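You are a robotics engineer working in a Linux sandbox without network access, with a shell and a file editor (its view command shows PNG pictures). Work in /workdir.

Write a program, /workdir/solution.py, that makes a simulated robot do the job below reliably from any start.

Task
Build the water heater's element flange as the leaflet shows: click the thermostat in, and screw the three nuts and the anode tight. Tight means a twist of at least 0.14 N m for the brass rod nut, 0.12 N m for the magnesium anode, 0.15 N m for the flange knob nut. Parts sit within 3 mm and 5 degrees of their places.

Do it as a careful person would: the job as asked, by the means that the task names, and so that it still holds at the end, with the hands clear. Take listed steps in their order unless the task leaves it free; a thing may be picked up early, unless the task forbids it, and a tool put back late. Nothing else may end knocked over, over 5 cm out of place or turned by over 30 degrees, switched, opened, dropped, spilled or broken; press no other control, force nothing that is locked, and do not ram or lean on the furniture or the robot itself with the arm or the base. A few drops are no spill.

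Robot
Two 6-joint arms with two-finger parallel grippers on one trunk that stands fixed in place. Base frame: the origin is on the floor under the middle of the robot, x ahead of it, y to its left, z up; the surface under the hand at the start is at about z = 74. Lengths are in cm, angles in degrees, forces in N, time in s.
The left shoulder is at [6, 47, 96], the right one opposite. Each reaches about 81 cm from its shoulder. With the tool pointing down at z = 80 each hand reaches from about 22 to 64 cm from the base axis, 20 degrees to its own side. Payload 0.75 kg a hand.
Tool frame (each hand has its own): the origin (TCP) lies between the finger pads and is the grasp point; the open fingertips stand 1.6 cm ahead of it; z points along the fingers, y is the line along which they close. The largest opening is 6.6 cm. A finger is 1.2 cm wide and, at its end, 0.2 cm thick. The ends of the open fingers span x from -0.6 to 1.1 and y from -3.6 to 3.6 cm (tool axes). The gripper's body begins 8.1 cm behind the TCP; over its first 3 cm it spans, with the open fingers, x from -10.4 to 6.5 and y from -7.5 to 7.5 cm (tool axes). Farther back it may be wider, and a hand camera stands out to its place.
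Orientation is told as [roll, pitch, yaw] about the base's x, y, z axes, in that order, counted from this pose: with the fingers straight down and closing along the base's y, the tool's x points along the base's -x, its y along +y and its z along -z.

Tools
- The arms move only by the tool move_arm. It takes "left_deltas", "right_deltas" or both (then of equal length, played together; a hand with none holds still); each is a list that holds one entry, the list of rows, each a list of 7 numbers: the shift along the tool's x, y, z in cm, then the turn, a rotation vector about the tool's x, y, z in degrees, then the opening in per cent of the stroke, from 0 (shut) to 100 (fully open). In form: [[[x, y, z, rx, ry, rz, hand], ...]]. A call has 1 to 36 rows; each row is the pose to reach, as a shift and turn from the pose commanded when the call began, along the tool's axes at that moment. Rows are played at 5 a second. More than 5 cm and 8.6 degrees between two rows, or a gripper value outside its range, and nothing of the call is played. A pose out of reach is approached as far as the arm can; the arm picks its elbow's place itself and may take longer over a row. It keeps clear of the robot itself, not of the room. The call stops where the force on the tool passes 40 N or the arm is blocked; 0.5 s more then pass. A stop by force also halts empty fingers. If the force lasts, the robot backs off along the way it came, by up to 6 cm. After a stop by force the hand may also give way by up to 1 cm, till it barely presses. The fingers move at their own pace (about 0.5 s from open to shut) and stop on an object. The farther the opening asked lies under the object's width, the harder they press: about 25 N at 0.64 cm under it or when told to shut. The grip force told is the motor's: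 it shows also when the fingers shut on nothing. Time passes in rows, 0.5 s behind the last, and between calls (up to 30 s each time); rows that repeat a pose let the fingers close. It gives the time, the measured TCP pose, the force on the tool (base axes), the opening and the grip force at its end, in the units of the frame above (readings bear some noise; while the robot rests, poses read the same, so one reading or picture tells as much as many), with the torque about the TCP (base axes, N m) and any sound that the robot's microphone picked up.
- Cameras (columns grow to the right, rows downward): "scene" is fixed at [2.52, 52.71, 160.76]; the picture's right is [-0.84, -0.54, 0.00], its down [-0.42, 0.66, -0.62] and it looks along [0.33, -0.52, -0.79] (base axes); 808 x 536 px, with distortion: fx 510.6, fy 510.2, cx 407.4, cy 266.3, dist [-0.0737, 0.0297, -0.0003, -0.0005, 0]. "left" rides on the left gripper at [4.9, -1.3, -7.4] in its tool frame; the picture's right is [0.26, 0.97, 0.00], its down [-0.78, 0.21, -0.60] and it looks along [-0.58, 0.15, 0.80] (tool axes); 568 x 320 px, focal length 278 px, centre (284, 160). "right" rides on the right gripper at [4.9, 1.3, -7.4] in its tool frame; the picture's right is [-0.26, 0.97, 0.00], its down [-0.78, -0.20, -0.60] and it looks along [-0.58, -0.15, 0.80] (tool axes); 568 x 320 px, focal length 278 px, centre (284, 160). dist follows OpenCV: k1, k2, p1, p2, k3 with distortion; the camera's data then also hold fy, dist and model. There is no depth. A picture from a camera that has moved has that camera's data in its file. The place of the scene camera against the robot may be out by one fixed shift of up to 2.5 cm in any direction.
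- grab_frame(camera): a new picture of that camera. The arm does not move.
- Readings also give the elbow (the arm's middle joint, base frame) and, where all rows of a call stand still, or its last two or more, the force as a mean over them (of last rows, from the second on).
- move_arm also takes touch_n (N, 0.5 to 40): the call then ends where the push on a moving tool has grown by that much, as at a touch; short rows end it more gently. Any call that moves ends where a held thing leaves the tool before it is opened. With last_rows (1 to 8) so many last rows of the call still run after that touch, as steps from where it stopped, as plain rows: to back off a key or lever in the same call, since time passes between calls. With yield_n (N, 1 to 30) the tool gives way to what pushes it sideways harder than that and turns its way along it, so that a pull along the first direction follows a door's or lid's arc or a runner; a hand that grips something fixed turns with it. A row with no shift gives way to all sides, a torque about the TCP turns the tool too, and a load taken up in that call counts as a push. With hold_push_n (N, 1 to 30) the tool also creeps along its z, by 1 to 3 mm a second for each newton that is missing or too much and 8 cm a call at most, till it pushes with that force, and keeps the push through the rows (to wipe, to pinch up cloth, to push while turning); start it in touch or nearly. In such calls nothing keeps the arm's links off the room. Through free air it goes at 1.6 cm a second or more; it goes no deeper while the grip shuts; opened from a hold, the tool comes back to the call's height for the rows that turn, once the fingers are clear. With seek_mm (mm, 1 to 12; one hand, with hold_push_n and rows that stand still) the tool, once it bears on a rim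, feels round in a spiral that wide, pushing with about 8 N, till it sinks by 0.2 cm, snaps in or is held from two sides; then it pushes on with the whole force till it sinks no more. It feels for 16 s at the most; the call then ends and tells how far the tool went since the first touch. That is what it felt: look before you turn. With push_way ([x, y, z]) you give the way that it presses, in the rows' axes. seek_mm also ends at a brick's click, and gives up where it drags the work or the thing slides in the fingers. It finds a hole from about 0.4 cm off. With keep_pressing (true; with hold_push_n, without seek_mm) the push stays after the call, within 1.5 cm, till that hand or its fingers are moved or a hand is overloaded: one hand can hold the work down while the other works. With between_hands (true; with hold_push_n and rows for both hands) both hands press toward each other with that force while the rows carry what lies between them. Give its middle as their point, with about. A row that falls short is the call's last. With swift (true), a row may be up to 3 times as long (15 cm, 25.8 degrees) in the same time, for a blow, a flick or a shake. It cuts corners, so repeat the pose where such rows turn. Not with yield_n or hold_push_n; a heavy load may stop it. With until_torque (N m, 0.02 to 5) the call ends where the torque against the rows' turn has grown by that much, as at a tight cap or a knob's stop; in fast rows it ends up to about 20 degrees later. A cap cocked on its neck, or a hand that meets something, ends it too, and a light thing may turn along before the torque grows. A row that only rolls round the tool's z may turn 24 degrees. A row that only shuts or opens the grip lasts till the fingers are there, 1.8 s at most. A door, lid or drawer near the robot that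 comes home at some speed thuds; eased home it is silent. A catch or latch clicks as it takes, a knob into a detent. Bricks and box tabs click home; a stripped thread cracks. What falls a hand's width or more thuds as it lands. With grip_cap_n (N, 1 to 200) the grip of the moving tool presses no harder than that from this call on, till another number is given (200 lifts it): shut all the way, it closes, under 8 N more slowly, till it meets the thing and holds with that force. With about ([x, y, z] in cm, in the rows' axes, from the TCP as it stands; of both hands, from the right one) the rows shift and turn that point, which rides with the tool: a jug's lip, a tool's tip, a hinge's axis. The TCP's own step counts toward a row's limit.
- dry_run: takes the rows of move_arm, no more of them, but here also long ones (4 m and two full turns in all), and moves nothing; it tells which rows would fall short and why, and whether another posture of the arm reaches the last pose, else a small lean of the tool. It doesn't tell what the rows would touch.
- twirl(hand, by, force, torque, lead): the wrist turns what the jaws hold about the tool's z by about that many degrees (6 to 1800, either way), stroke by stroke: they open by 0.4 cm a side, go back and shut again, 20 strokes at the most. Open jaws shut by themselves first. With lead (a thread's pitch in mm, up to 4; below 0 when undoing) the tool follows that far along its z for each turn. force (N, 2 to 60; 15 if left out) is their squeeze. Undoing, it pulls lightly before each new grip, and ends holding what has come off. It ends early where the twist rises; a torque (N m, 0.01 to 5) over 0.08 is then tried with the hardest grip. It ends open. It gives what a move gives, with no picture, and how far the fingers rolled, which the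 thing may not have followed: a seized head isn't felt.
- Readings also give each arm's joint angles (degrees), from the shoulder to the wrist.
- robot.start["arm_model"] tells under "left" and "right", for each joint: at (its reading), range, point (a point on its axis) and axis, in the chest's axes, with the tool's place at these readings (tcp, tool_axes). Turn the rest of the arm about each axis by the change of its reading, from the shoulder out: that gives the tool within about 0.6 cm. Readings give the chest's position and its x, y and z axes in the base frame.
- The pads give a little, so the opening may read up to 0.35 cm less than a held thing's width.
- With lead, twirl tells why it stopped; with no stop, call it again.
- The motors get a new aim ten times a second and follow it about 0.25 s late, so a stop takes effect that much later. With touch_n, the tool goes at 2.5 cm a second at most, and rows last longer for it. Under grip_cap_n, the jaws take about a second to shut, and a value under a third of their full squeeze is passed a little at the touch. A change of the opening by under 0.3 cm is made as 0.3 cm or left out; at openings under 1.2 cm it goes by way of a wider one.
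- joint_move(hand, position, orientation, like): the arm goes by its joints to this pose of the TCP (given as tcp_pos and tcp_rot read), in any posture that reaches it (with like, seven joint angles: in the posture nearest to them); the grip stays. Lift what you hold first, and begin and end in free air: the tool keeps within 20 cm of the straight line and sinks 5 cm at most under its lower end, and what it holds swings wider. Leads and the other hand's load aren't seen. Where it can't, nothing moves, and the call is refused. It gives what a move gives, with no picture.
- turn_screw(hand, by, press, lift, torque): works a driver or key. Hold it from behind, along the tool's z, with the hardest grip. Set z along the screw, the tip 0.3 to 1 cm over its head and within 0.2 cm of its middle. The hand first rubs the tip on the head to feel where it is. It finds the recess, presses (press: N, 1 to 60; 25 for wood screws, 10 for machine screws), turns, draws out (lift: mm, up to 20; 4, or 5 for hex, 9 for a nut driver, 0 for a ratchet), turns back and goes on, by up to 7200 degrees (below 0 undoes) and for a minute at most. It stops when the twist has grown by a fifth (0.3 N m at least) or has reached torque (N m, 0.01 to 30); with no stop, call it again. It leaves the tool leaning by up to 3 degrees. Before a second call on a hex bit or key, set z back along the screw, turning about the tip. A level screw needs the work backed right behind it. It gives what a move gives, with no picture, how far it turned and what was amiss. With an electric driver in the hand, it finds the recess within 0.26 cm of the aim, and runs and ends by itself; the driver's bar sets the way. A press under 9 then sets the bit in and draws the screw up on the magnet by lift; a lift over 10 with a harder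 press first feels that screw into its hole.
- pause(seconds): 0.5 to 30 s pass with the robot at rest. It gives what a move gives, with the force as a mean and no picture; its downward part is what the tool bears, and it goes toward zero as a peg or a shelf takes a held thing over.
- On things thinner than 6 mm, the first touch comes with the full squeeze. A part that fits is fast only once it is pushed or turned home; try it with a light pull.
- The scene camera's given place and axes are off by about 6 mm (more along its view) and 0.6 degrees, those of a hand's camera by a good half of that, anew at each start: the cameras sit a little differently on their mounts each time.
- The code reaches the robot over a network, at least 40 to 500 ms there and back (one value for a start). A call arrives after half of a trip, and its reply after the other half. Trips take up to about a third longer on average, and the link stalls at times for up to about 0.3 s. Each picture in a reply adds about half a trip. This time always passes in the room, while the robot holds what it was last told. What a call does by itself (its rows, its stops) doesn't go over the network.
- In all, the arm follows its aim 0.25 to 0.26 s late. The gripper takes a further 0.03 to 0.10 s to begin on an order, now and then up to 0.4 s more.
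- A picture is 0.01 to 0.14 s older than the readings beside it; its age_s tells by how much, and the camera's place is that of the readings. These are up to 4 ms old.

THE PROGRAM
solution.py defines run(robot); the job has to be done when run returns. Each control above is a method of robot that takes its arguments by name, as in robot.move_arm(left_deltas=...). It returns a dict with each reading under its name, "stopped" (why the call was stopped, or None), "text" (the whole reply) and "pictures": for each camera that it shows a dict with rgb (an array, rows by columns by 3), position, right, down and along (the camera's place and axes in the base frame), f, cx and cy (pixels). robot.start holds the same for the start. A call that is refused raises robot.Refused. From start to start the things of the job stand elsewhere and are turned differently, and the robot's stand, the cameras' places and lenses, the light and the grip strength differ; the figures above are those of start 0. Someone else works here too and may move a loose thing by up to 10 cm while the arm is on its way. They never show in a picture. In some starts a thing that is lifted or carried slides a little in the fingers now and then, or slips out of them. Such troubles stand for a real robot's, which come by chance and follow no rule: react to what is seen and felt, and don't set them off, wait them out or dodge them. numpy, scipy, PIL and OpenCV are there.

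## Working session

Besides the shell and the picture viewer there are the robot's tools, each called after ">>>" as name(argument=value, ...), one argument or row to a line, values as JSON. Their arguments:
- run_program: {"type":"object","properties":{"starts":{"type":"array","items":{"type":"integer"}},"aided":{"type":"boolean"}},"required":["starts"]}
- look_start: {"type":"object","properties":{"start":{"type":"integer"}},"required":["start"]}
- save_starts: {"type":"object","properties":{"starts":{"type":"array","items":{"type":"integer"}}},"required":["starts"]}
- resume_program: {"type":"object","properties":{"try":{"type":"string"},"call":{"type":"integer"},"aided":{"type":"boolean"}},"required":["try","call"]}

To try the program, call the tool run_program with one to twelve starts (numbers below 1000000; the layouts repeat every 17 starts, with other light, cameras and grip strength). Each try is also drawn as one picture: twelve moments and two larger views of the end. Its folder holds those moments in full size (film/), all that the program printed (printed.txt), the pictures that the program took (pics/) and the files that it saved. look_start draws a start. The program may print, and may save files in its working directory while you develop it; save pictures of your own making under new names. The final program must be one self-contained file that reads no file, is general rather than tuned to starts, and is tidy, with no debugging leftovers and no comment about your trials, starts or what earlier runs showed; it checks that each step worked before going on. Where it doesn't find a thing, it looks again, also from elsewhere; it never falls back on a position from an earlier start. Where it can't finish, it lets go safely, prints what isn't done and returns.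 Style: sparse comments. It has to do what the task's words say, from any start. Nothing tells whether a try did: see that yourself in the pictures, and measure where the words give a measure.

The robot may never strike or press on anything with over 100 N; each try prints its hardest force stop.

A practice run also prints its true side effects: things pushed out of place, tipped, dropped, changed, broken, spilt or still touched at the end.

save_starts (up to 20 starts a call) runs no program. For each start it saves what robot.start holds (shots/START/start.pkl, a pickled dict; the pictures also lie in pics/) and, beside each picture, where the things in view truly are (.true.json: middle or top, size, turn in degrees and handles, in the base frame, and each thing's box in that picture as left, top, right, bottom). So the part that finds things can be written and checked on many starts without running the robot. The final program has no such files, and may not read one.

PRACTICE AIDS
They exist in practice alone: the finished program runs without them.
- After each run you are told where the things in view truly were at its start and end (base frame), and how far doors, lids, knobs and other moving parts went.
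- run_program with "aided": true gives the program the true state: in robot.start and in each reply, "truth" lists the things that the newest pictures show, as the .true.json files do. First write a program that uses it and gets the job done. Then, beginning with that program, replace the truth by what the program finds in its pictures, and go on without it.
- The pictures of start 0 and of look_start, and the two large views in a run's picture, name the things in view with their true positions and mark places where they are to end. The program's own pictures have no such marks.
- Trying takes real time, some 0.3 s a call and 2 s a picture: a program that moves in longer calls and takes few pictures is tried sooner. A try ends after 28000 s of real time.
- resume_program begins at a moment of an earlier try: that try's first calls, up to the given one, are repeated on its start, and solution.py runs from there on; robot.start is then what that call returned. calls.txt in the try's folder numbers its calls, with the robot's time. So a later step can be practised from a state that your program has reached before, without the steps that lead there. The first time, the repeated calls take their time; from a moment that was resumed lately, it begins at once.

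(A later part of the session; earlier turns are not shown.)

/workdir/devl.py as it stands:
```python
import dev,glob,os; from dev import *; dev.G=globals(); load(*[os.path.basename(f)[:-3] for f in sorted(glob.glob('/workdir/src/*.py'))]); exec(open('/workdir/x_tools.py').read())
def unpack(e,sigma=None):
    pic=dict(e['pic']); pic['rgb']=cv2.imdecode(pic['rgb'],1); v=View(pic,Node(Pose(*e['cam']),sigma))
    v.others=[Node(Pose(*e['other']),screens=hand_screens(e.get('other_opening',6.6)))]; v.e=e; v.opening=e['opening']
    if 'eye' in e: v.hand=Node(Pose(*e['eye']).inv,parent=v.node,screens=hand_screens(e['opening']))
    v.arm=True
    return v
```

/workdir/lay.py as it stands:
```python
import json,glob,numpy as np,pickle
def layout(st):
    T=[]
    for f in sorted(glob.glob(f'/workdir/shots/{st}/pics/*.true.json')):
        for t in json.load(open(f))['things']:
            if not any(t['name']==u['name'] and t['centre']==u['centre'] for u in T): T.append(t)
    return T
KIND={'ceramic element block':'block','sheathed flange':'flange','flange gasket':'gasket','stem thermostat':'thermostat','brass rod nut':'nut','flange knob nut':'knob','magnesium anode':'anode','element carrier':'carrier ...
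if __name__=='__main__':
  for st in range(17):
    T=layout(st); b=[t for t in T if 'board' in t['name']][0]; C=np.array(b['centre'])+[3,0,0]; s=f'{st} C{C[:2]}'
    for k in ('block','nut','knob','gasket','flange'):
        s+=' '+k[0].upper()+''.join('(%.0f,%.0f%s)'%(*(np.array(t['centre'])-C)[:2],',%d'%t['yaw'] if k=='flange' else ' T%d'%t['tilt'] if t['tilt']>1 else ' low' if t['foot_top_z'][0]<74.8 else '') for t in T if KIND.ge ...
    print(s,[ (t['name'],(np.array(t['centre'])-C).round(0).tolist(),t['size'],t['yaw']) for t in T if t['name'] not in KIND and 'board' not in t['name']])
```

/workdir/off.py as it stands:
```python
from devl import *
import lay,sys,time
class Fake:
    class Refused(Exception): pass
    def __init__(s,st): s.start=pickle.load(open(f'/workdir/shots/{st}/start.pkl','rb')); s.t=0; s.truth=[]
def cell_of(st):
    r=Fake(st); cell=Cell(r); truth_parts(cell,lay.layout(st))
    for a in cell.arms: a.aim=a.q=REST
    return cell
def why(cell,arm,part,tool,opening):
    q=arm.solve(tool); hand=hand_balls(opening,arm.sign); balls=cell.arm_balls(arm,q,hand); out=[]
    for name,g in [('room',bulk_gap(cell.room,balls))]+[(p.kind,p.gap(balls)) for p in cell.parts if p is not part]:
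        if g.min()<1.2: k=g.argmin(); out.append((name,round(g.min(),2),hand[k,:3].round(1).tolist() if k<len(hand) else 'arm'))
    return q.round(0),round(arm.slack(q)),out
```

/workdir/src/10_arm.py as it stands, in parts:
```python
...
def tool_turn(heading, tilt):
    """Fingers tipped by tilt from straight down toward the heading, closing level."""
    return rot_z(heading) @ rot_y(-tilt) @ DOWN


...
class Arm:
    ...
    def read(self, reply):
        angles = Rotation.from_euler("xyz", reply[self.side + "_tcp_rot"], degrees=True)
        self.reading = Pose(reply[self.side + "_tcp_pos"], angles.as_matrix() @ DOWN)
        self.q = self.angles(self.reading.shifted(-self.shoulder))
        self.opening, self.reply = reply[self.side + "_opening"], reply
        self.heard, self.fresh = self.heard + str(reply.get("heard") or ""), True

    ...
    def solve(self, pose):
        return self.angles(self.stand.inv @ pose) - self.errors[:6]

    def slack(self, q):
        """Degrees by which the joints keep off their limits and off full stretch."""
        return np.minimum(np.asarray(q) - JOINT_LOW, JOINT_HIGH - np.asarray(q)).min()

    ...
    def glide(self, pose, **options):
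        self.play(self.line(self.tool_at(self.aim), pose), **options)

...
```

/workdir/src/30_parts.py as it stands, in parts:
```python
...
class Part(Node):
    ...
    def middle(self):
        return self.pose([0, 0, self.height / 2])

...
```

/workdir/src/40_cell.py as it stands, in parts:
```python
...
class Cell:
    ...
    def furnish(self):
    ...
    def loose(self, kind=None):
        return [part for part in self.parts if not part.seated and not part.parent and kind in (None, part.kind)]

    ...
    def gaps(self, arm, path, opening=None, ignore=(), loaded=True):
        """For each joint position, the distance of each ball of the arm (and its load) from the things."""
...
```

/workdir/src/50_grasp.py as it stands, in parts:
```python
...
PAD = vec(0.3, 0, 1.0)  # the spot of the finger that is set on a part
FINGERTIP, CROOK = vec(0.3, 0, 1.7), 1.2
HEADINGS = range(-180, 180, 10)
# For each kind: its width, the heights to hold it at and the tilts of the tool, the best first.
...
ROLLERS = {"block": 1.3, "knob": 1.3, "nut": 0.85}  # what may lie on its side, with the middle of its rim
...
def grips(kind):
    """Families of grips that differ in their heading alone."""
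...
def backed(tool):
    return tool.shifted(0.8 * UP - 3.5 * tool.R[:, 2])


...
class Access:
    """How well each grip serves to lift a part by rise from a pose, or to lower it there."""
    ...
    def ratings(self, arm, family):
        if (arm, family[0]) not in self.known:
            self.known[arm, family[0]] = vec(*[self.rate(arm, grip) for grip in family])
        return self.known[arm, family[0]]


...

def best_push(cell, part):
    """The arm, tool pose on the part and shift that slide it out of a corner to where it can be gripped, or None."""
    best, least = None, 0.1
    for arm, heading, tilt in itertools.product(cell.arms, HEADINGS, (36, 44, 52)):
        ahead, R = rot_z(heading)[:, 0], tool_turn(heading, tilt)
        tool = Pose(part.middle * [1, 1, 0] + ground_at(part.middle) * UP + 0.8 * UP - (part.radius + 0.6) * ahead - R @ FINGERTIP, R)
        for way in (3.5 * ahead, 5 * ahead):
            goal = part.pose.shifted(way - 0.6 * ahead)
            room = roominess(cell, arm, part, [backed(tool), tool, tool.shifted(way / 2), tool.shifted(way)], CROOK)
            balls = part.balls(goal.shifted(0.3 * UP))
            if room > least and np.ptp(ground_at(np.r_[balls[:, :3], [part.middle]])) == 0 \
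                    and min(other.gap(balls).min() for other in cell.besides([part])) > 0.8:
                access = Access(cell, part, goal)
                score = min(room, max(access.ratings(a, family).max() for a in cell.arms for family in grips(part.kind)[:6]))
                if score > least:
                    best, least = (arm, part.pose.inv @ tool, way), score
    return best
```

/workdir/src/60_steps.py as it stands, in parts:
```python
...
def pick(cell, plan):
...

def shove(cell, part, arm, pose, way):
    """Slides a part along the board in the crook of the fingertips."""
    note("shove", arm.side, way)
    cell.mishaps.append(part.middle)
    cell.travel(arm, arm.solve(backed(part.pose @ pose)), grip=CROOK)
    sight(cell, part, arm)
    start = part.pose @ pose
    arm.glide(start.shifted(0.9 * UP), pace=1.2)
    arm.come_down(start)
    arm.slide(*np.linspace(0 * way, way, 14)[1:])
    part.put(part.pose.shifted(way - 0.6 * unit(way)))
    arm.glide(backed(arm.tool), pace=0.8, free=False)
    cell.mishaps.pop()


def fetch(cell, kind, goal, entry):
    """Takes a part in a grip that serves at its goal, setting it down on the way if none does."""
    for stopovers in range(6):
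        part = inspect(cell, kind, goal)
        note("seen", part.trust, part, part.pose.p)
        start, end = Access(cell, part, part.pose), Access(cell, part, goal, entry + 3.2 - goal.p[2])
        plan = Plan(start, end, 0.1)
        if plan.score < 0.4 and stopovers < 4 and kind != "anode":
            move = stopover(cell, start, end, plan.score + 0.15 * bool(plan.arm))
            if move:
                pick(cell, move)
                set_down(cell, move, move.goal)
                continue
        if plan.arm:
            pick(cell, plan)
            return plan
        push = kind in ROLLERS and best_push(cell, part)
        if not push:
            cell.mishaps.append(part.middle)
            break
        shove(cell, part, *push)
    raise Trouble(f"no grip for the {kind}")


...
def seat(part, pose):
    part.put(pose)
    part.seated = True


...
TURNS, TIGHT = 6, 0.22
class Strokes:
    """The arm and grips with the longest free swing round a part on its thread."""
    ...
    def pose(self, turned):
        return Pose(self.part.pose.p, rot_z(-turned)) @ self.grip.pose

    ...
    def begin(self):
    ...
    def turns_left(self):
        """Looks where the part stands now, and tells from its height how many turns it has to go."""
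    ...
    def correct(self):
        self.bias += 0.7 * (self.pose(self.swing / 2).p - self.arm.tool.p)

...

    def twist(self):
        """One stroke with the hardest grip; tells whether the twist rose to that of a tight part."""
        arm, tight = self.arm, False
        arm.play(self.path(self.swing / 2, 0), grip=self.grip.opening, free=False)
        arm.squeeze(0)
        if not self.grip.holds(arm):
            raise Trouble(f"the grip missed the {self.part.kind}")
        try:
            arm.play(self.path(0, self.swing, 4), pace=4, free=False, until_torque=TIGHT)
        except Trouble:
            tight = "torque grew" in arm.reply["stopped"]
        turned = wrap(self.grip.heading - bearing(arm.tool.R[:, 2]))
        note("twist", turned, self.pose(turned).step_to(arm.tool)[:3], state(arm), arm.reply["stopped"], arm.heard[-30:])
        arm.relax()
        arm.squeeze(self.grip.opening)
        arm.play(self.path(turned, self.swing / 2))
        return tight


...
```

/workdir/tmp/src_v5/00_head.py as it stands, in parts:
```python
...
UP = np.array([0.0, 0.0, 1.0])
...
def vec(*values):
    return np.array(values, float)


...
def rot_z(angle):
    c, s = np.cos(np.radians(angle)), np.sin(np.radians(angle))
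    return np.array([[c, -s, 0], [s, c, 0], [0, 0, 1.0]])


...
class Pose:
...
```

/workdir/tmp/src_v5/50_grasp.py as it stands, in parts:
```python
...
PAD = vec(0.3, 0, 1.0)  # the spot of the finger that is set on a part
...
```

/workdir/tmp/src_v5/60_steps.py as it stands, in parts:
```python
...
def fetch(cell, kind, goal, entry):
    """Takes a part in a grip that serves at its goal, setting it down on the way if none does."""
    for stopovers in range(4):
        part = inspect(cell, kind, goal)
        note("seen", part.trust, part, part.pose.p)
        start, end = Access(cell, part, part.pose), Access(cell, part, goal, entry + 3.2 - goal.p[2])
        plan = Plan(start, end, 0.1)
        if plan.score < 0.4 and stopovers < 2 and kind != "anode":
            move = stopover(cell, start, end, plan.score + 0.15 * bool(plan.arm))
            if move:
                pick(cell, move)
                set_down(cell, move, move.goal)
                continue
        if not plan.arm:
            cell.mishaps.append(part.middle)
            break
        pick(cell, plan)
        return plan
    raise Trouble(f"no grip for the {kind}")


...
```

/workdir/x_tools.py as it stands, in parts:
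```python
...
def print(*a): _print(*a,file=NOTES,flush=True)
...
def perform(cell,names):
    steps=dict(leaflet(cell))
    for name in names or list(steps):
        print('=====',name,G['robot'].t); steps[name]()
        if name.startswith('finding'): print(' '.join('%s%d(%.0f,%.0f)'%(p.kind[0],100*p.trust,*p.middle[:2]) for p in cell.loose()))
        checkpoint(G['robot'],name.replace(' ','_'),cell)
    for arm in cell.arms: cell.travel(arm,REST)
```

```bash
cd /workdir; cat > t14.py <<'EOF'
from off import *
cell=cell_of(3); cell.leaflet_span=[-22,30]; cell.furnish(); kind='knob'
part=min(cell.loose(kind),key=lambda p:np.linalg.norm(p.middle[:2]-[12,-35]))
for p in cell.loose():
    if p.kind=='flange': seat(p,Pose([0,0,3.5]))
    elif p.kind in('thermostat','block','nut','gasket'): cell.parts.remove(p)
arm=cell.arms[1]
def scan(heads,rolls,backs):
  rows=[]
  for heading in heads:
   for tilt in (12,20,28,36,44,52):
    for roll in rolls:
     for h in (1.7,2.2,2.5):
      for back in backs:
        R=tool_turn(heading,tilt)@rot_z(roll); tool=Pose(part.pose.p+h*UP-R@(PAD+[0,0,back]),R); q=arm.solve(tool)
        if arm.slack(q)>0: rows.append((round(cell.gaps(arm,[q],3.0,[part]).min(),2),heading,tilt,roll,h,back,round(arm.slack(q))))
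  for r in sorted(rows)[::-1][:6]: print(r)
scan([*range(-90,-45,5),*range(50,100,5)],(-15,0,15),(0,0.45))
cell.parts.remove(cell.loose('anode')[0])
for p in cell.parts: p.parent=None
print('without anode'); acc=Access(cell,part,part.pose); print(sorted([(round(acc.ratings(arm,f).max(),2),f[0].tilt,f[acc.ratings(arm,f).argmax()].heading) for f in grips('knob')])[-3:])
EOF
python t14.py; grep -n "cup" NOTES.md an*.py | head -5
```

```text
(np.float64(-0.49), -65, 28, 0, 2.5, 0.45, 0)
(np.float64(-0.5), 90, 36, 0, 2.5, 0.45, 2)
(np.float64(-0.51), 90, 36, 15, 2.5, 0.45, 1)
(np.float64(-0.53), 90, 28, 0, 2.5, 0.45, 3)
(np.float64(-0.53), -65, 28, 15, 2.5, 0.45, 0)
(np.float64(-0.56), -65, 28, 15, 2.2, 0.45, 0)
without anode
[(np.float64(0.58), 10, -10), (np.float64(0.82), 24, -10), (np.float64(0.88), 24, -10)]
an20.py:21:            pts={'block':r*[1.4,1.4,.3]+[0,0,2],'nut':r*[.6,.6,.3]+[0,0,.8],'knob':r*[.6,.6,.5]+[0,0,1.2],'thermostat':r*[.6,.6,.4]+[0,0,1.5],'flange':r*[5,5,0]+[0,0,.3],'anode':r*[.4,.4,5]+[0,0,11],'cup':r*[1.3,1.3,1]+[0,0,2],'gasket':5.12*unit(r*[1,1,0])+[0,0,.6],'tray':r*0}[p.kind]
```

```bash
cd /workdir; python - <<'EOF'
def sub(f,a,b,n=1):
    s=open(f).read(); assert s.count(a)>=1,(f,a); open(f,'w').write(s.replace(a,b) if n==0 else s.replace(a,b,n))
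def between(f,a,b,new):
    s=open(f).read(); i=s.index(a); j=s.index(b,i) if b else len(s); open(f,'w').write(s[:i]+new+s[j:])
F='src/60_steps.py'
between(F,'def shove(','def fetch(','')
between('src/50_grasp.py','\n\ndef best_push',None,'')
sub('src/50_grasp.py','FINGERTIP, CROOK = vec(0.3, 0, 1.7), 1.2\n','')
sub(F,'''        if plan.arm:
            pick(cell, plan)
            return plan
        push = kind in ROLLERS and best_push(cell, part)
        if not push:
            cell.mishaps.append(part.middle)
            break
        shove(cell, part, *push)
''','''        if not plan.arm:
            cell.mishaps.append(part.middle)
            break
        pick(cell, plan)
        return plan
''')
sub(F,'for stopovers in range(6):','for stopovers in range(4):')
sub(F,'stopovers < 4 and','stopovers < 2 and')
sub(F,'    def twist(self):','    def twist(self, torque=TIGHT):')
sub(F,'until_torque=TIGHT','until_torque=torque')
EOF
cat > /tmp/ed.py <<'EOF'
def sub(f,a,b,n=1):
    s=open(f).read(); assert s.count(a)>=1,(f,a); open(f,'w').write(s.replace(a,b) if n==0 else s.replace(a,b,n))
def between(f,a,b,new):
    s=open(f).read(); i=s.index(a); j=s.index(b,i) if b else len(s); open(f,'w').write(s[:i]+new+s[j:])
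H,A,FIT,HAND,P,C,FIND,G,F=['/workdir/src/'+n+'.py' for n in '00_head 10_arm 20_fit 25_hand 30_parts 40_cell 45_find 50_grasp 60_steps'.split()]
EOF
cp /tmp/ed.py ed.py
cat > x_part.py <<'EOF'

LIMIT=900
def ladder(cell,kind_):
    part=[p for p in cell.parts if p.kind==kind_ and p.seated][-1]
    S=Strokes(cell,part); S.begin()
    for tq in (0.14,0.3,0.45,0.8):
        S.correct(); S.turns_left(); print('LADDER',tq); S.twist(tq)
    S.turns_left(); S.arm.glide(backed(S.arm.tool),pace=0.8)
def main(robot):
    cell,n=begin(robot); F='finding the carrier'
    todo={0:['flange','anode'],5:['flange','anode'],12:['flange','anode'],7:['flange','knob nut 1'],8:['flange','knob nut 2'],9:['flange','knob nut 1'],
          1:['block 1','rod nut'],10:['block 1','block 2'],15:['block 1','block 2','rod nut']}[n]
    perform(cell,[F])
    if n in (7,8,9): b=max(cell.loose('knob'),key=lambda p:p.middle[0]); cell.mishaps=[p.middle for p in cell.loose('knob') if p is not b]
    perform(cell,todo)
    if n in (0,5,7,15): ladder(cell,{0:'anode',5:'anode',7:'knob',15:'nut'}[n])
EOF
./build.sh x_tools.py x_part.py
```

```text
2031 solution.py
```

>>> run_program(
  starts=[68,73,80,75,76,77,69,78,83],
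  aided=true,
)

```text
start 68: the program ran to its end; ended at 902 s after 336 calls; force stops 0; side effects: none; picture: runs/029_start68/film.png
truly, at the start (base frame, cm): ceramic element block middle [56.4, 29.4, 76.2], turned 129.0 degrees; ceramic element block middle [23.7, 3.9, 76.2], turned -37.0 degrees; ceramic element block middle [28.7, 36.1, 76.2], turned -136.0 degrees; ceramic element block middle [53.0, 20.3, 76.2], turned 147.0 degrees; ceramic element block middle [46.0, 40.2, 76.2], turned 49.0 degrees; sheathed flange middle [45.5, -19.0, 82.7], turned -90.0 degrees; flange gasket middle [32.8, -39.6, 75.5], turned -108.0 degrees; stem thermostat middle [34.5, 36.5, 81.1], turned -90.0 degrees; brass rod nut middle [45.9, 28.6, 75.6], turned 14.0 degrees; flange knob nut middle [24.8, -14.8, 76.1], turned 125.0 degrees; flange knob nut middle [32.5, -25.7, 76.1], turned -97.0 degrees; magnesium anode middle [50.5, -33.5, 84.2], turned -90.0 degrees; element carrier middle [43.5, 2.5, 83.8], turned -90.0 degrees; heater flange work board middle [40.5, 2.5, 76.7], turned -90.0 degrees
truly, at the end (base frame, cm): ceramic element block middle [56.4, 29.4, 76.2], turned 129.0 degrees; ceramic element block middle [23.7, 3.9, 76.2], turned -37.0 degrees; ceramic element block middle [28.7, 36.1, 76.2], turned -136.0 degrees; ceramic element block middle [53.0, 20.3, 76.2], turned 147.0 degrees; sheathed flange middle [43.6, 2.6, 86.3], turned -90.0 degrees; flange gasket middle [32.8, -39.6, 75.5], turned -108.0 degrees; stem thermostat middle [34.5, 36.5, 81.1], turned -90.0 degrees; flange knob nut middle [32.5, -25.7, 76.1], turned -97.0 degrees; magnesium anode middle [44.8, -0.5, 89.2], turned -29.0 degrees; heater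 flange work board middle [40.5, 2.5, 76.7], turned -90.0 degrees; element carrier middle [43.5, 2.5, 83.8], turned -90.0 degrees; element flange leaflet middle [74.3, 0.0, 87.3], turned -101.0 degrees
CRASH
sim 901.6 calls 336

start 73: the program ran to its end; ended at 908 s after 361 calls; force stops 0; side effects: flange anode is still touched; picture: runs/029_start73/film.png
truly, at the start (base frame, cm): ceramic element block middle [52.1, 34.6, 76.2], turned 19.0 degrees; ceramic element block middle [45.8, 41.8, 76.2], turned 0.0 degrees; ceramic element block middle [60.9, 4.1, 76.2], turned -123.0 degrees; ceramic element block middle [39.2, 28.5, 76.2], turned -170.0 degrees; ceramic element block middle [29.8, 10.2, 76.2], turned -119.0 degrees; sheathed flange middle [50.5, -19.0, 82.7], turned -90.0 degrees; flange gasket middle [40.5, -38.5, 75.5], turned -105.0 degrees; stem thermostat middle [39.5, 36.5, 81.1], turned -90.0 degrees; brass rod nut middle [35.4, 44.7, 75.6], turned 58.0 degrees; flange knob nut middle [34.9, 3.4, 76.1], turned 153.0 degrees; flange knob nut middle [29.9, -4.7, 76.1], turned -99.0 degrees; magnesium anode middle [55.5, -33.5, 84.2], turned -90.0 degrees; heater flange work board middle [45.5, 2.5, 76.7], turned -90.0 degrees; element carrier middle [48.5, 2.5, 83.8], turned -90.0 degrees
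truly, at the end (base frame, cm): ceramic element block middle [52.1, 34.6, 76.2], turned 19.0 degrees; ceramic element block middle [45.8, 41.8, 76.2], turned 0.0 degrees; ceramic element block middle [60.9, 4.1, 76.2], turned -123.0 degrees; ceramic element block middle [39.2, 28.5, 76.2], turned -170.0 degrees; ceramic element block middle [29.8, 10.2, 76.2], turned -119.0 degrees; sheathed flange middle [48.7, 2.7, 86.3], turned -90.0 degrees; flange gasket middle [40.5, -38.5, 75.5], turned -105.0 degrees; stem thermostat middle [39.5, 36.5, 81.1], turned -90.0 degrees; brass rod nut middle [35.4, 44.7, 75.6], turned 58.0 degrees; flange knob nut middle [34.9, 3.4, 76.1], turned 153.0 degrees; flange knob nut middle [29.9, -4.7, 76.1], turned -99.0 degrees; magnesium anode middle [50.0, -0.4, 89.1], turned -31.0 degrees; heater flange work board middle [45.5, 2.5, 76.7], turned -90.0 degrees; element carrier middle [48.5, 2.6, 83.8], turned -90.0 degrees; element flange leaflet middle [79.3, -5.5, 87.3], turned -94.0 degrees
CRASH
sim 907.6 calls 361

start 80: the program ran to its end; ended at 907 s after 318 calls; force stops 0; side effects: flange anode is still touched; picture: runs/029_start80/film.png
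truly, at the start (base frame, cm): ceramic element block middle [37.9, 25.6, 76.2], turned 10.0 degrees; ceramic element block middle [47.1, 23.4, 76.2], turned -109.0 degrees; ceramic element block middle [43.5, 45.2, 76.2], turned 148.0 degrees; ceramic element block middle [31.4, 0.9, 76.2], turned 89.0 degrees; ceramic element block middle [57.0, 27.5, 76.2], turned 149.0 degrees; sheathed flange middle [50.5, -19.0, 82.7], turned -90.0 degrees; flange gasket middle [31.5, -29.0, 75.5], turned -174.0 degrees; stem thermostat middle [39.5, 36.5, 81.1], turned -90.0 degrees; brass rod nut middle [32.6, 35.5, 75.6], turned 18.0 degrees; flange knob nut middle [36.3, -40.6, 76.1], turned -87.0 degrees; flange knob nut middle [55.1, -41.6, 76.1], turned 125.0 degrees; magnesium anode middle [55.5, -33.5, 84.2], turned -90.0 degrees; element carrier middle [48.5, 2.5, 83.8], turned -90.0 degrees; heater flange work board middle [45.5, 2.5, 76.7], turned -90.0 degrees
truly, at the end (base frame, cm): ceramic element block middle [37.9, 25.6, 76.2], turned 10.0 degrees; ceramic element block middle [47.1, 23.4, 76.2], turned -109.0 degrees; ceramic element block middle [43.5, 45.2, 76.2], turned 148.0 degrees; ceramic element block middle [31.4, 0.9, 76.2], turned 89.0 degrees; ceramic element block middle [57.0, 27.5, 76.2], turned 149.0 degrees; sheathed flange middle [48.8, 2.4, 86.3], turned -89.0 degrees; flange gasket middle [31.5, -29.0, 75.5], turned -175.0 degrees; stem thermostat middle [39.5, 36.5, 81.1], turned -90.0 degrees; brass rod nut middle [32.6, 35.5, 75.6], turned 18.0 degrees; flange knob nut middle [36.3, -40.6, 76.1], turned -88.0 degrees; flange knob nut middle [55.1, -41.6, 76.1], turned 124.0 degrees; magnesium anode middle [50.2, -0.7, 89.6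], turned 66.0 degrees; heater flange work board middle [45.5, 2.5, 76.7], turned -90.0 degrees; element carrier middle [48.5, 2.5, 83.8], turned -90.0 degrees; element flange leaflet middle [80.4, 1.6, 87.3], turned -87.0 degrees
CRASH
sim 906.5 calls 318

start 75: the program ran to its end; ended at 484 s after 262 calls; force stops 0; side effects: none; picture: runs/029_start75/film.png
truly, at the start (base frame, cm): ceramic element block middle [29.2, 3.6, 76.2], turned 101.0 degrees; ceramic element block middle [31.5, 27.7, 76.2], turned 137.0 degrees; ceramic element block middle [36.7, 9.6, 76.2], turned 45.0 degrees; ceramic element block middle [47.9, 31.1, 76.2], turned -179.0 degrees; ceramic element block middle [55.6, 31.1, 76.2], turned 75.0 degrees; sheathed flange middle [50.5, -19.0, 82.7], turned -90.0 degrees; flange gasket middle [45.7, -41.7, 75.5], turned 172.0 degrees; stem thermostat middle [39.5, 36.5, 81.1], turned -90.0 degrees; brass rod nut middle [59.5, 24.1, 75.6], turned -16.0 degrees; flange knob nut middle [32.0, -34.1, 76.1], turned -52.0 degrees; flange knob nut middle [59.4, -6.8, 76.1], turned -53.0 degrees; magnesium anode middle [55.5, -33.5, 84.2], turned -90.0 degrees; heater flange work board middle [45.5, 2.5, 76.7], turned -90.0 degrees; element carrier middle [48.5, 2.5, 83.8], turned -90.0 degrees
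truly, at the end (base frame, cm): ceramic element block middle [29.2, 3.6, 76.2], turned 100.0 degrees; ceramic element block middle [31.5, 27.7, 76.2], turned 137.0 degrees; ceramic element block middle [36.7, 9.6, 76.2], turned 45.0 degrees; ceramic element block middle [47.9, 31.1, 76.2], turned -179.0 degrees; sheathed flange middle [48.4, 2.5, 86.3], turned -90.0 degrees; flange gasket middle [45.7, -41.7, 75.5], turned 171.0 degrees; stem thermostat middle [39.5, 36.5, 81.1], turned -90.0 degrees; brass rod nut middle [59.5, 24.1, 75.6], turned -16.0 degrees; flange knob nut middle [32.0, -34.1, 76.1], turned -52.0 degrees; flange knob nut middle [48.5, 9.5, 80.0], turned 64.0 degrees; magnesium anode middle [55.5, -33.5, 84.2], turned -90.0 degrees; element carrier middle [48.5, 2.5, 83.8], turned -90.0 degrees; heater flange work board middle [45.5, 2.5, 76.7], turned -90.0 degrees; element flange leaflet middle [79.2, -2.1, 87.3], turned -86.0 degrees
sim 484.2 calls 262

start 76: the program ran to its end; ended at 337 s after 176 calls; force stops 0; side effects: none; picture: runs/029_start76/film.png
truly, at the start (base frame, cm): ceramic element block middle [43.8, 37.4, 76.2], turned 131.0 degrees; ceramic element block middle [32.3, -9.9, 76.2], turned 155.0 degrees; ceramic element block middle [29.3, 33.6, 76.2], turned 128.0 degrees; ceramic element block middle [38.2, 11.0, 76.2], turned -81.0 degrees; ceramic element block middle [51.2, 31.6, 76.2], turned 21.0 degrees; sheathed flange middle [50.5, -24.0, 82.7], turned -90.0 degrees; flange gasket middle [33.0, -37.8, 75.5], turned 43.0 degrees; stem thermostat middle [39.5, 31.5, 81.1], turned -90.0 degrees; brass rod nut middle [36.6, 4.3, 75.6], turned -93.0 degrees; flange knob nut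 middle [46.9, 14.4, 76.1], turned -114.0 degrees; flange knob nut middle [67.0, -27.0, 75.2], turned -97.0 degrees; magnesium anode middle [55.5, -38.5, 84.2], turned -90.0 degrees; heater flange work board middle [45.5, -2.5, 76.7], turned -90.0 degrees; element carrier middle [48.5, -2.5, 83.8], turned -90.0 degrees
truly, at the end (base frame, cm): ceramic element block middle [43.8, 37.4, 76.2], turned 131.0 degrees; ceramic element block middle [32.3, -9.9, 76.2], turned 155.0 degrees; ceramic element block middle [29.3, 33.6, 76.2], turned 128.0 degrees; ceramic element block middle [38.2, 11.0, 76.2], turned -80.0 degrees; ceramic element block middle [51.2, 31.6, 76.2], turned 21.0 degrees; sheathed flange middle [47.8, -3.0, 86.3], turned -95.0 degrees; flange gasket middle [33.0, -37.8, 75.5], turned 43.0 degrees; stem thermostat middle [39.5, 31.5, 81.1], turned -90.0 degrees; brass rod nut middle [36.6, 4.3, 75.6], turned -93.0 degrees; flange knob nut middle [46.9, 14.4, 76.1], turned -114.0 degrees; flange knob nut middle [47.2, -10.1, 80.0], turned -89.0 degrees; magnesium anode middle [55.5, -38.5, 84.2], turned -90.0 degrees
sim 337.0 calls 176

start 77: the program ran to its end; ended at 489 s after 235 calls; force stops 0; side effects: none; picture: runs/029_start77/film.png
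truly, at the start (base frame, cm): ceramic element block middle [45.1, 31.7, 76.2], turned 76.0 degrees; ceramic element block middle [37.8, 41.9, 76.2], turned 166.0 degrees; ceramic element block middle [56.7, 8.2, 76.2], turned -73.0 degrees; ceramic element block middle [33.4, 22.1, 76.2], turned 37.0 degrees; ceramic element block middle [30.4, -0.4, 76.2], turned 159.0 degrees; sheathed flange middle [43.6, -21.3, 82.7], turned 80.0 degrees; flange gasket middle [26.7, -33.0, 75.5], turned -175.0 degrees; stem thermostat middle [34.5, 36.5, 81.1], turned -90.0 degrees; brass rod nut middle [51.8, 36.8, 75.6], turned 13.0 degrees; flange knob nut middle [55.1, -0.5, 76.1], turned -28.0 degrees; flange knob nut middle [27.1, 13.3, 76.1], turned 113.0 degrees; magnesium anode middle [50.5, -33.5, 84.2], turned -90.0 degrees; element carrier middle [43.5, 2.5, 83.8], turned -90.0 degrees; heater flange work board middle [40.5, 2.5, 76.7], turned -90.0 degrees
truly, at the end (base frame, cm): ceramic element block middle [45.1, 31.7, 76.2], turned 76.0 degrees; ceramic element block middle [37.8, 41.9, 76.2], turned 166.0 degrees; ceramic element block middle [56.7, 8.2, 76.2], turned -73.0 degrees; ceramic element block middle [33.4, 22.1, 76.2], turned 37.0 degrees; ceramic element block middle [30.4, -0.4, 76.2], turned 159.0 degrees; sheathed flange middle [43.4, 2.6, 86.3], turned -90.0 degrees; flange gasket middle [26.7, -33.0, 75.5], turned -175.0 degrees; stem thermostat middle [34.5, 36.5, 81.1], turned -90.0 degrees; brass rod nut middle [51.8, 36.8, 75.6], turned 13.0 degrees; flange knob nut middle [43.3, 9.5, 80.0], turned -4.0 degrees; flange knob nut middle [27.1, 13.3, 76.1], turned 113.0 degrees; magnesium anode middle [50.5, -33.5, 84.2], turned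 -90.0 degrees
sim 488.5 calls 235

start 69: the program ran to its end; ended at 282 s after 147 calls; force stops 0; side effects: none; picture: runs/029_start69/film.png
truly, at the start (base frame, cm): ceramic element block middle [58.8, 32.4, 76.2], turned 56.0 degrees; ceramic element block middle [26.9, 4.3, 76.0], turned -36.0 degrees; ceramic element block middle [46.4, 40.6, 76.2], turned -153.0 degrees; ceramic element block middle [56.7, 21.3, 76.2], turned 71.0 degrees; ceramic element block middle [47.6, 30.1, 76.2], turned 47.0 degrees; sheathed flange middle [50.5, -19.0, 82.7], turned -90.0 degrees; flange gasket middle [30.6, -22.9, 75.5], turned 142.0 degrees; stem thermostat middle [39.5, 36.5, 81.1], turned -90.0 degrees; brass rod nut middle [61.0, 3.4, 75.6], turned -76.0 degrees; flange knob nut middle [28.5, 16.1, 76.1], turned 110.0 degrees; flange knob nut middle [32.3, -39.8, 76.1], turned 64.0 degrees; magnesium anode middle [55.5, -33.5, 84.2], turned -90.0 degrees; heater flange work board middle [45.5, 2.5, 76.7], turned -90.0 degrees; element carrier middle [48.5, 2.5, 83.8], turned -90.0 degrees; element flange leaflet middle [78.7, 8.8, 87.3], turned -96.0 degrees
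truly, at the end (base frame, cm): ceramic element block middle [58.8, 32.4, 76.2], turned 56.0 degrees; ceramic element block middle [26.9, 4.3, 76.0], turned -36.0 degrees; ceramic element block middle [46.4, 40.6, 76.2], turned -153.0 degrees; ceramic element block middle [48.5, 3.7, 79.8], turned 71.0 degrees; ceramic element block middle [47.6, 30.1, 76.2], turned 47.0 degrees; sheathed flange middle [50.5, -19.0, 82.7], turned -90.0 degrees; flange gasket middle [30.6, -22.9, 75.5], turned 142.0 degrees; stem thermostat middle [39.5, 36.5, 81.1], turned -90.0 degrees; brass rod nut middle [48.5, 3.7, 92.3], turned -123.0 degrees; flange knob nut middle [28.5, 16.1, 76.1], turned 110.0 degrees; flange knob nut middle [32.3, -39.8, 76.1], turned 64.0 degrees; magnesium anode middle [55.5, -33.5, 84.2], turned -90.0 degrees
sim 281.5 calls 147

start 78: the program ran to its end; ended at 256 s after 121 calls; force stops 0; side effects: none; picture: runs/029_start78/film.png
truly, at the start (base frame, cm): ceramic element block middle [49.6, 38.4, 76.2], turned 35.0 degrees; ceramic element block middle [38.8, 0.3, 76.2], turned 92.0 degrees; ceramic element block middle [62.1, -1.3, 76.2], turned 84.0 degrees; ceramic element block middle [27.7, 34.1, 76.2], turned -31.0 degrees; ceramic element block middle [33.1, 41.9, 76.2], turned -108.0 degrees; sheathed flange middle [52.5, -17.9, 82.7], turned 164.0 degrees; flange gasket middle [30.8, -22.0, 75.5], turned -68.0 degrees; stem thermostat middle [39.5, 36.5, 81.1], turned -90.0 degrees; brass rod nut middle [49.8, 22.2, 75.6], turned -169.0 degrees; flange knob nut middle [32.4, -32.0, 76.1], turned 78.0 degrees; flange knob nut middle [31.8, 0.8, 76.1], turned -99.0 degrees; magnesium anode middle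 [55.5, -33.5, 84.2], turned -90.0 degrees; element carrier middle [48.5, 2.5, 83.8], turned -90.0 degrees; heater flange work board middle [45.5, 2.5, 76.7], turned -90.0 degrees
truly, at the end (base frame, cm): ceramic element block middle [48.5, 3.7, 82.4], turned 85.0 degrees; ceramic element block middle [48.5, 3.8, 79.8], turned 12.0 degrees; ceramic element block middle [62.1, -1.3, 76.2], turned 84.0 degrees; ceramic element block middle [27.7, 34.1, 76.2], turned -31.0 degrees; ceramic element block middle [33.1, 41.9, 76.2], turned -108.0 degrees; sheathed flange middle [52.5, -17.9, 82.7], turned 164.0 degrees; flange gasket middle [30.8, -22.0, 75.5], turned -68.0 degrees; stem thermostat middle [39.5, 36.5, 81.1], turned -90.0 degrees; brass rod nut middle [49.8, 22.2, 75.6], turned -169.0 degrees; flange knob nut middle [32.4, -32.0, 76.1], turned 78.0 degrees; flange knob nut middle [31.8, 0.8, 76.1], turned -99.0 degrees; magnesium anode middle [55.5, -33.5, 84.2], turned -90.0 degrees
sim 256.2 calls 121

start 83: the program ran to its end; ended at 460 s after 228 calls; force stops 0; side effects: none; picture: runs/029_start83/film.png
truly, at the start (base frame, cm): ceramic element block middle [31.7, 13.2, 76.2], turned -147.0 degrees; ceramic element block middle [60.9, -1.5, 76.2], turned 123.0 degrees; ceramic element block middle [54.9, 36.9, 76.2], turned 138.0 degrees; ceramic element block middle [61.9, 20.5, 76.2], turned 81.0 degrees; ceramic element block middle [49.3, 26.9, 76.2], turned 82.0 degrees; sheathed flange middle [50.5, -19.0, 82.7], turned -90.0 degrees; flange gasket middle [37.9, -38.0, 75.5], turned 148.0 degrees; stem thermostat middle [39.5, 36.5, 81.1], turned -90.0 degrees; brass rod nut middle [39.7, 0.1,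 75.6], turned -4.0 degrees; flange knob nut middle [32.3, 1.1, 76.1], turned -95.0 degrees; magnesium anode middle [55.5, -33.5, 84.2], turned -90.0 degrees; heater flange work board middle [45.5, 2.5, 76.7], turned -90.0 degrees; element carrier middle [48.5, 2.5, 83.8], turned -90.0 degrees
truly, at the end (base frame, cm): ceramic element block middle [48.5, 3.7, 82.4], turned -58.0 degrees; ceramic element block middle [48.5, 3.7, 79.8], turned 148.0 degrees; ceramic element block middle [54.9, 36.9, 76.2], turned 138.0 degrees; ceramic element block middle [61.9, 20.5, 76.2], turned 81.0 degrees; ceramic element block middle [49.3, 26.9, 76.2], turned 82.0 degrees; sheathed flange middle [50.5, -19.0, 82.7], turned -90.0 degrees; flange gasket middle [37.9, -38.0, 75.5], turned 148.0 degrees; stem thermostat middle [39.5, 36.5, 81.1], turned -90.0 degrees; brass rod nut middle [48.5, 3.7, 92.3], turned 27.0 degrees; flange knob nut middle [32.3, 1.1, 76.1], turned -95.0 degrees; magnesium anode middle [55.5, -33.5, 84.2], turned -90.0 degrees; element carrier middle [48.5, 2.5, 83.8], turned -90.0 degrees; heater flange work board middle [45.5, 2.5, 76.7], turned -90.0 degrees; element flange leaflet middle [78.6, -5.8, 87.3], turned -96.0 degrees
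sim 459.6 calls 228
```

```bash
cd /workdir; ls; wc -l src/*; ls runs | tail -30
```

```text
__pycache__
an1.py
an10.py
an11.py
an12.py
an13.py
an2.py
an20.py
an21.py
an22.py
an23.py
an24.py
an25.py
an26.py
an27.py
an3.py
an30.py
an31.py
an32.py
an33.py
an34.py
an35.py
an36.py
an37.py
an4.py
an5.py
an6.py
an7.py
an8.py
an9.py
build.sh
col0.py
dev.py
devl.py
ed.py
exp1.py
geo.py
kin.py
lay.py
lg.py
lib0.py
mont.py
off.py
pics
runs
shots
solution.py
src
start0
sv.py
t1.py
t10.py
t11.py
t12.py
t13.py
t14.py
t2.py
t3.py
t4.py
t5.py
t6.py
t7.py
t8.py
t9.py
tmp
x_all.py
x_blk.py
x_body.py
x_full.py
x_geo.py
x_ins.py
x_nut.py
x_part.py
x_set.py
x_survey.py
x_tools.py
x_turn.py
   91 src/00_head.py
  222 src/10_arm.py
  280 src/20_fit.py
   72 src/25_hand.py
  102 src/30_parts.py
  227 src/40_cell.py
  276 src/45_find.py
  142 src/50_grasp.py
  475 src/60_steps.py
 1887 total
026_start13
026_start15
026_start5
026_start7
027_start37
027_start38
027_start40
027_start42
027_start43
027_start45
027_start46
027_start48
027_start50
028_start51
028_start53
028_start54
028_start59
028_start61
028_start62
028_start64
028_start66
029_start68
029_start69
029_start73
029_start75
029_start76
029_start77
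029_start78
029_start80
029_start83
```

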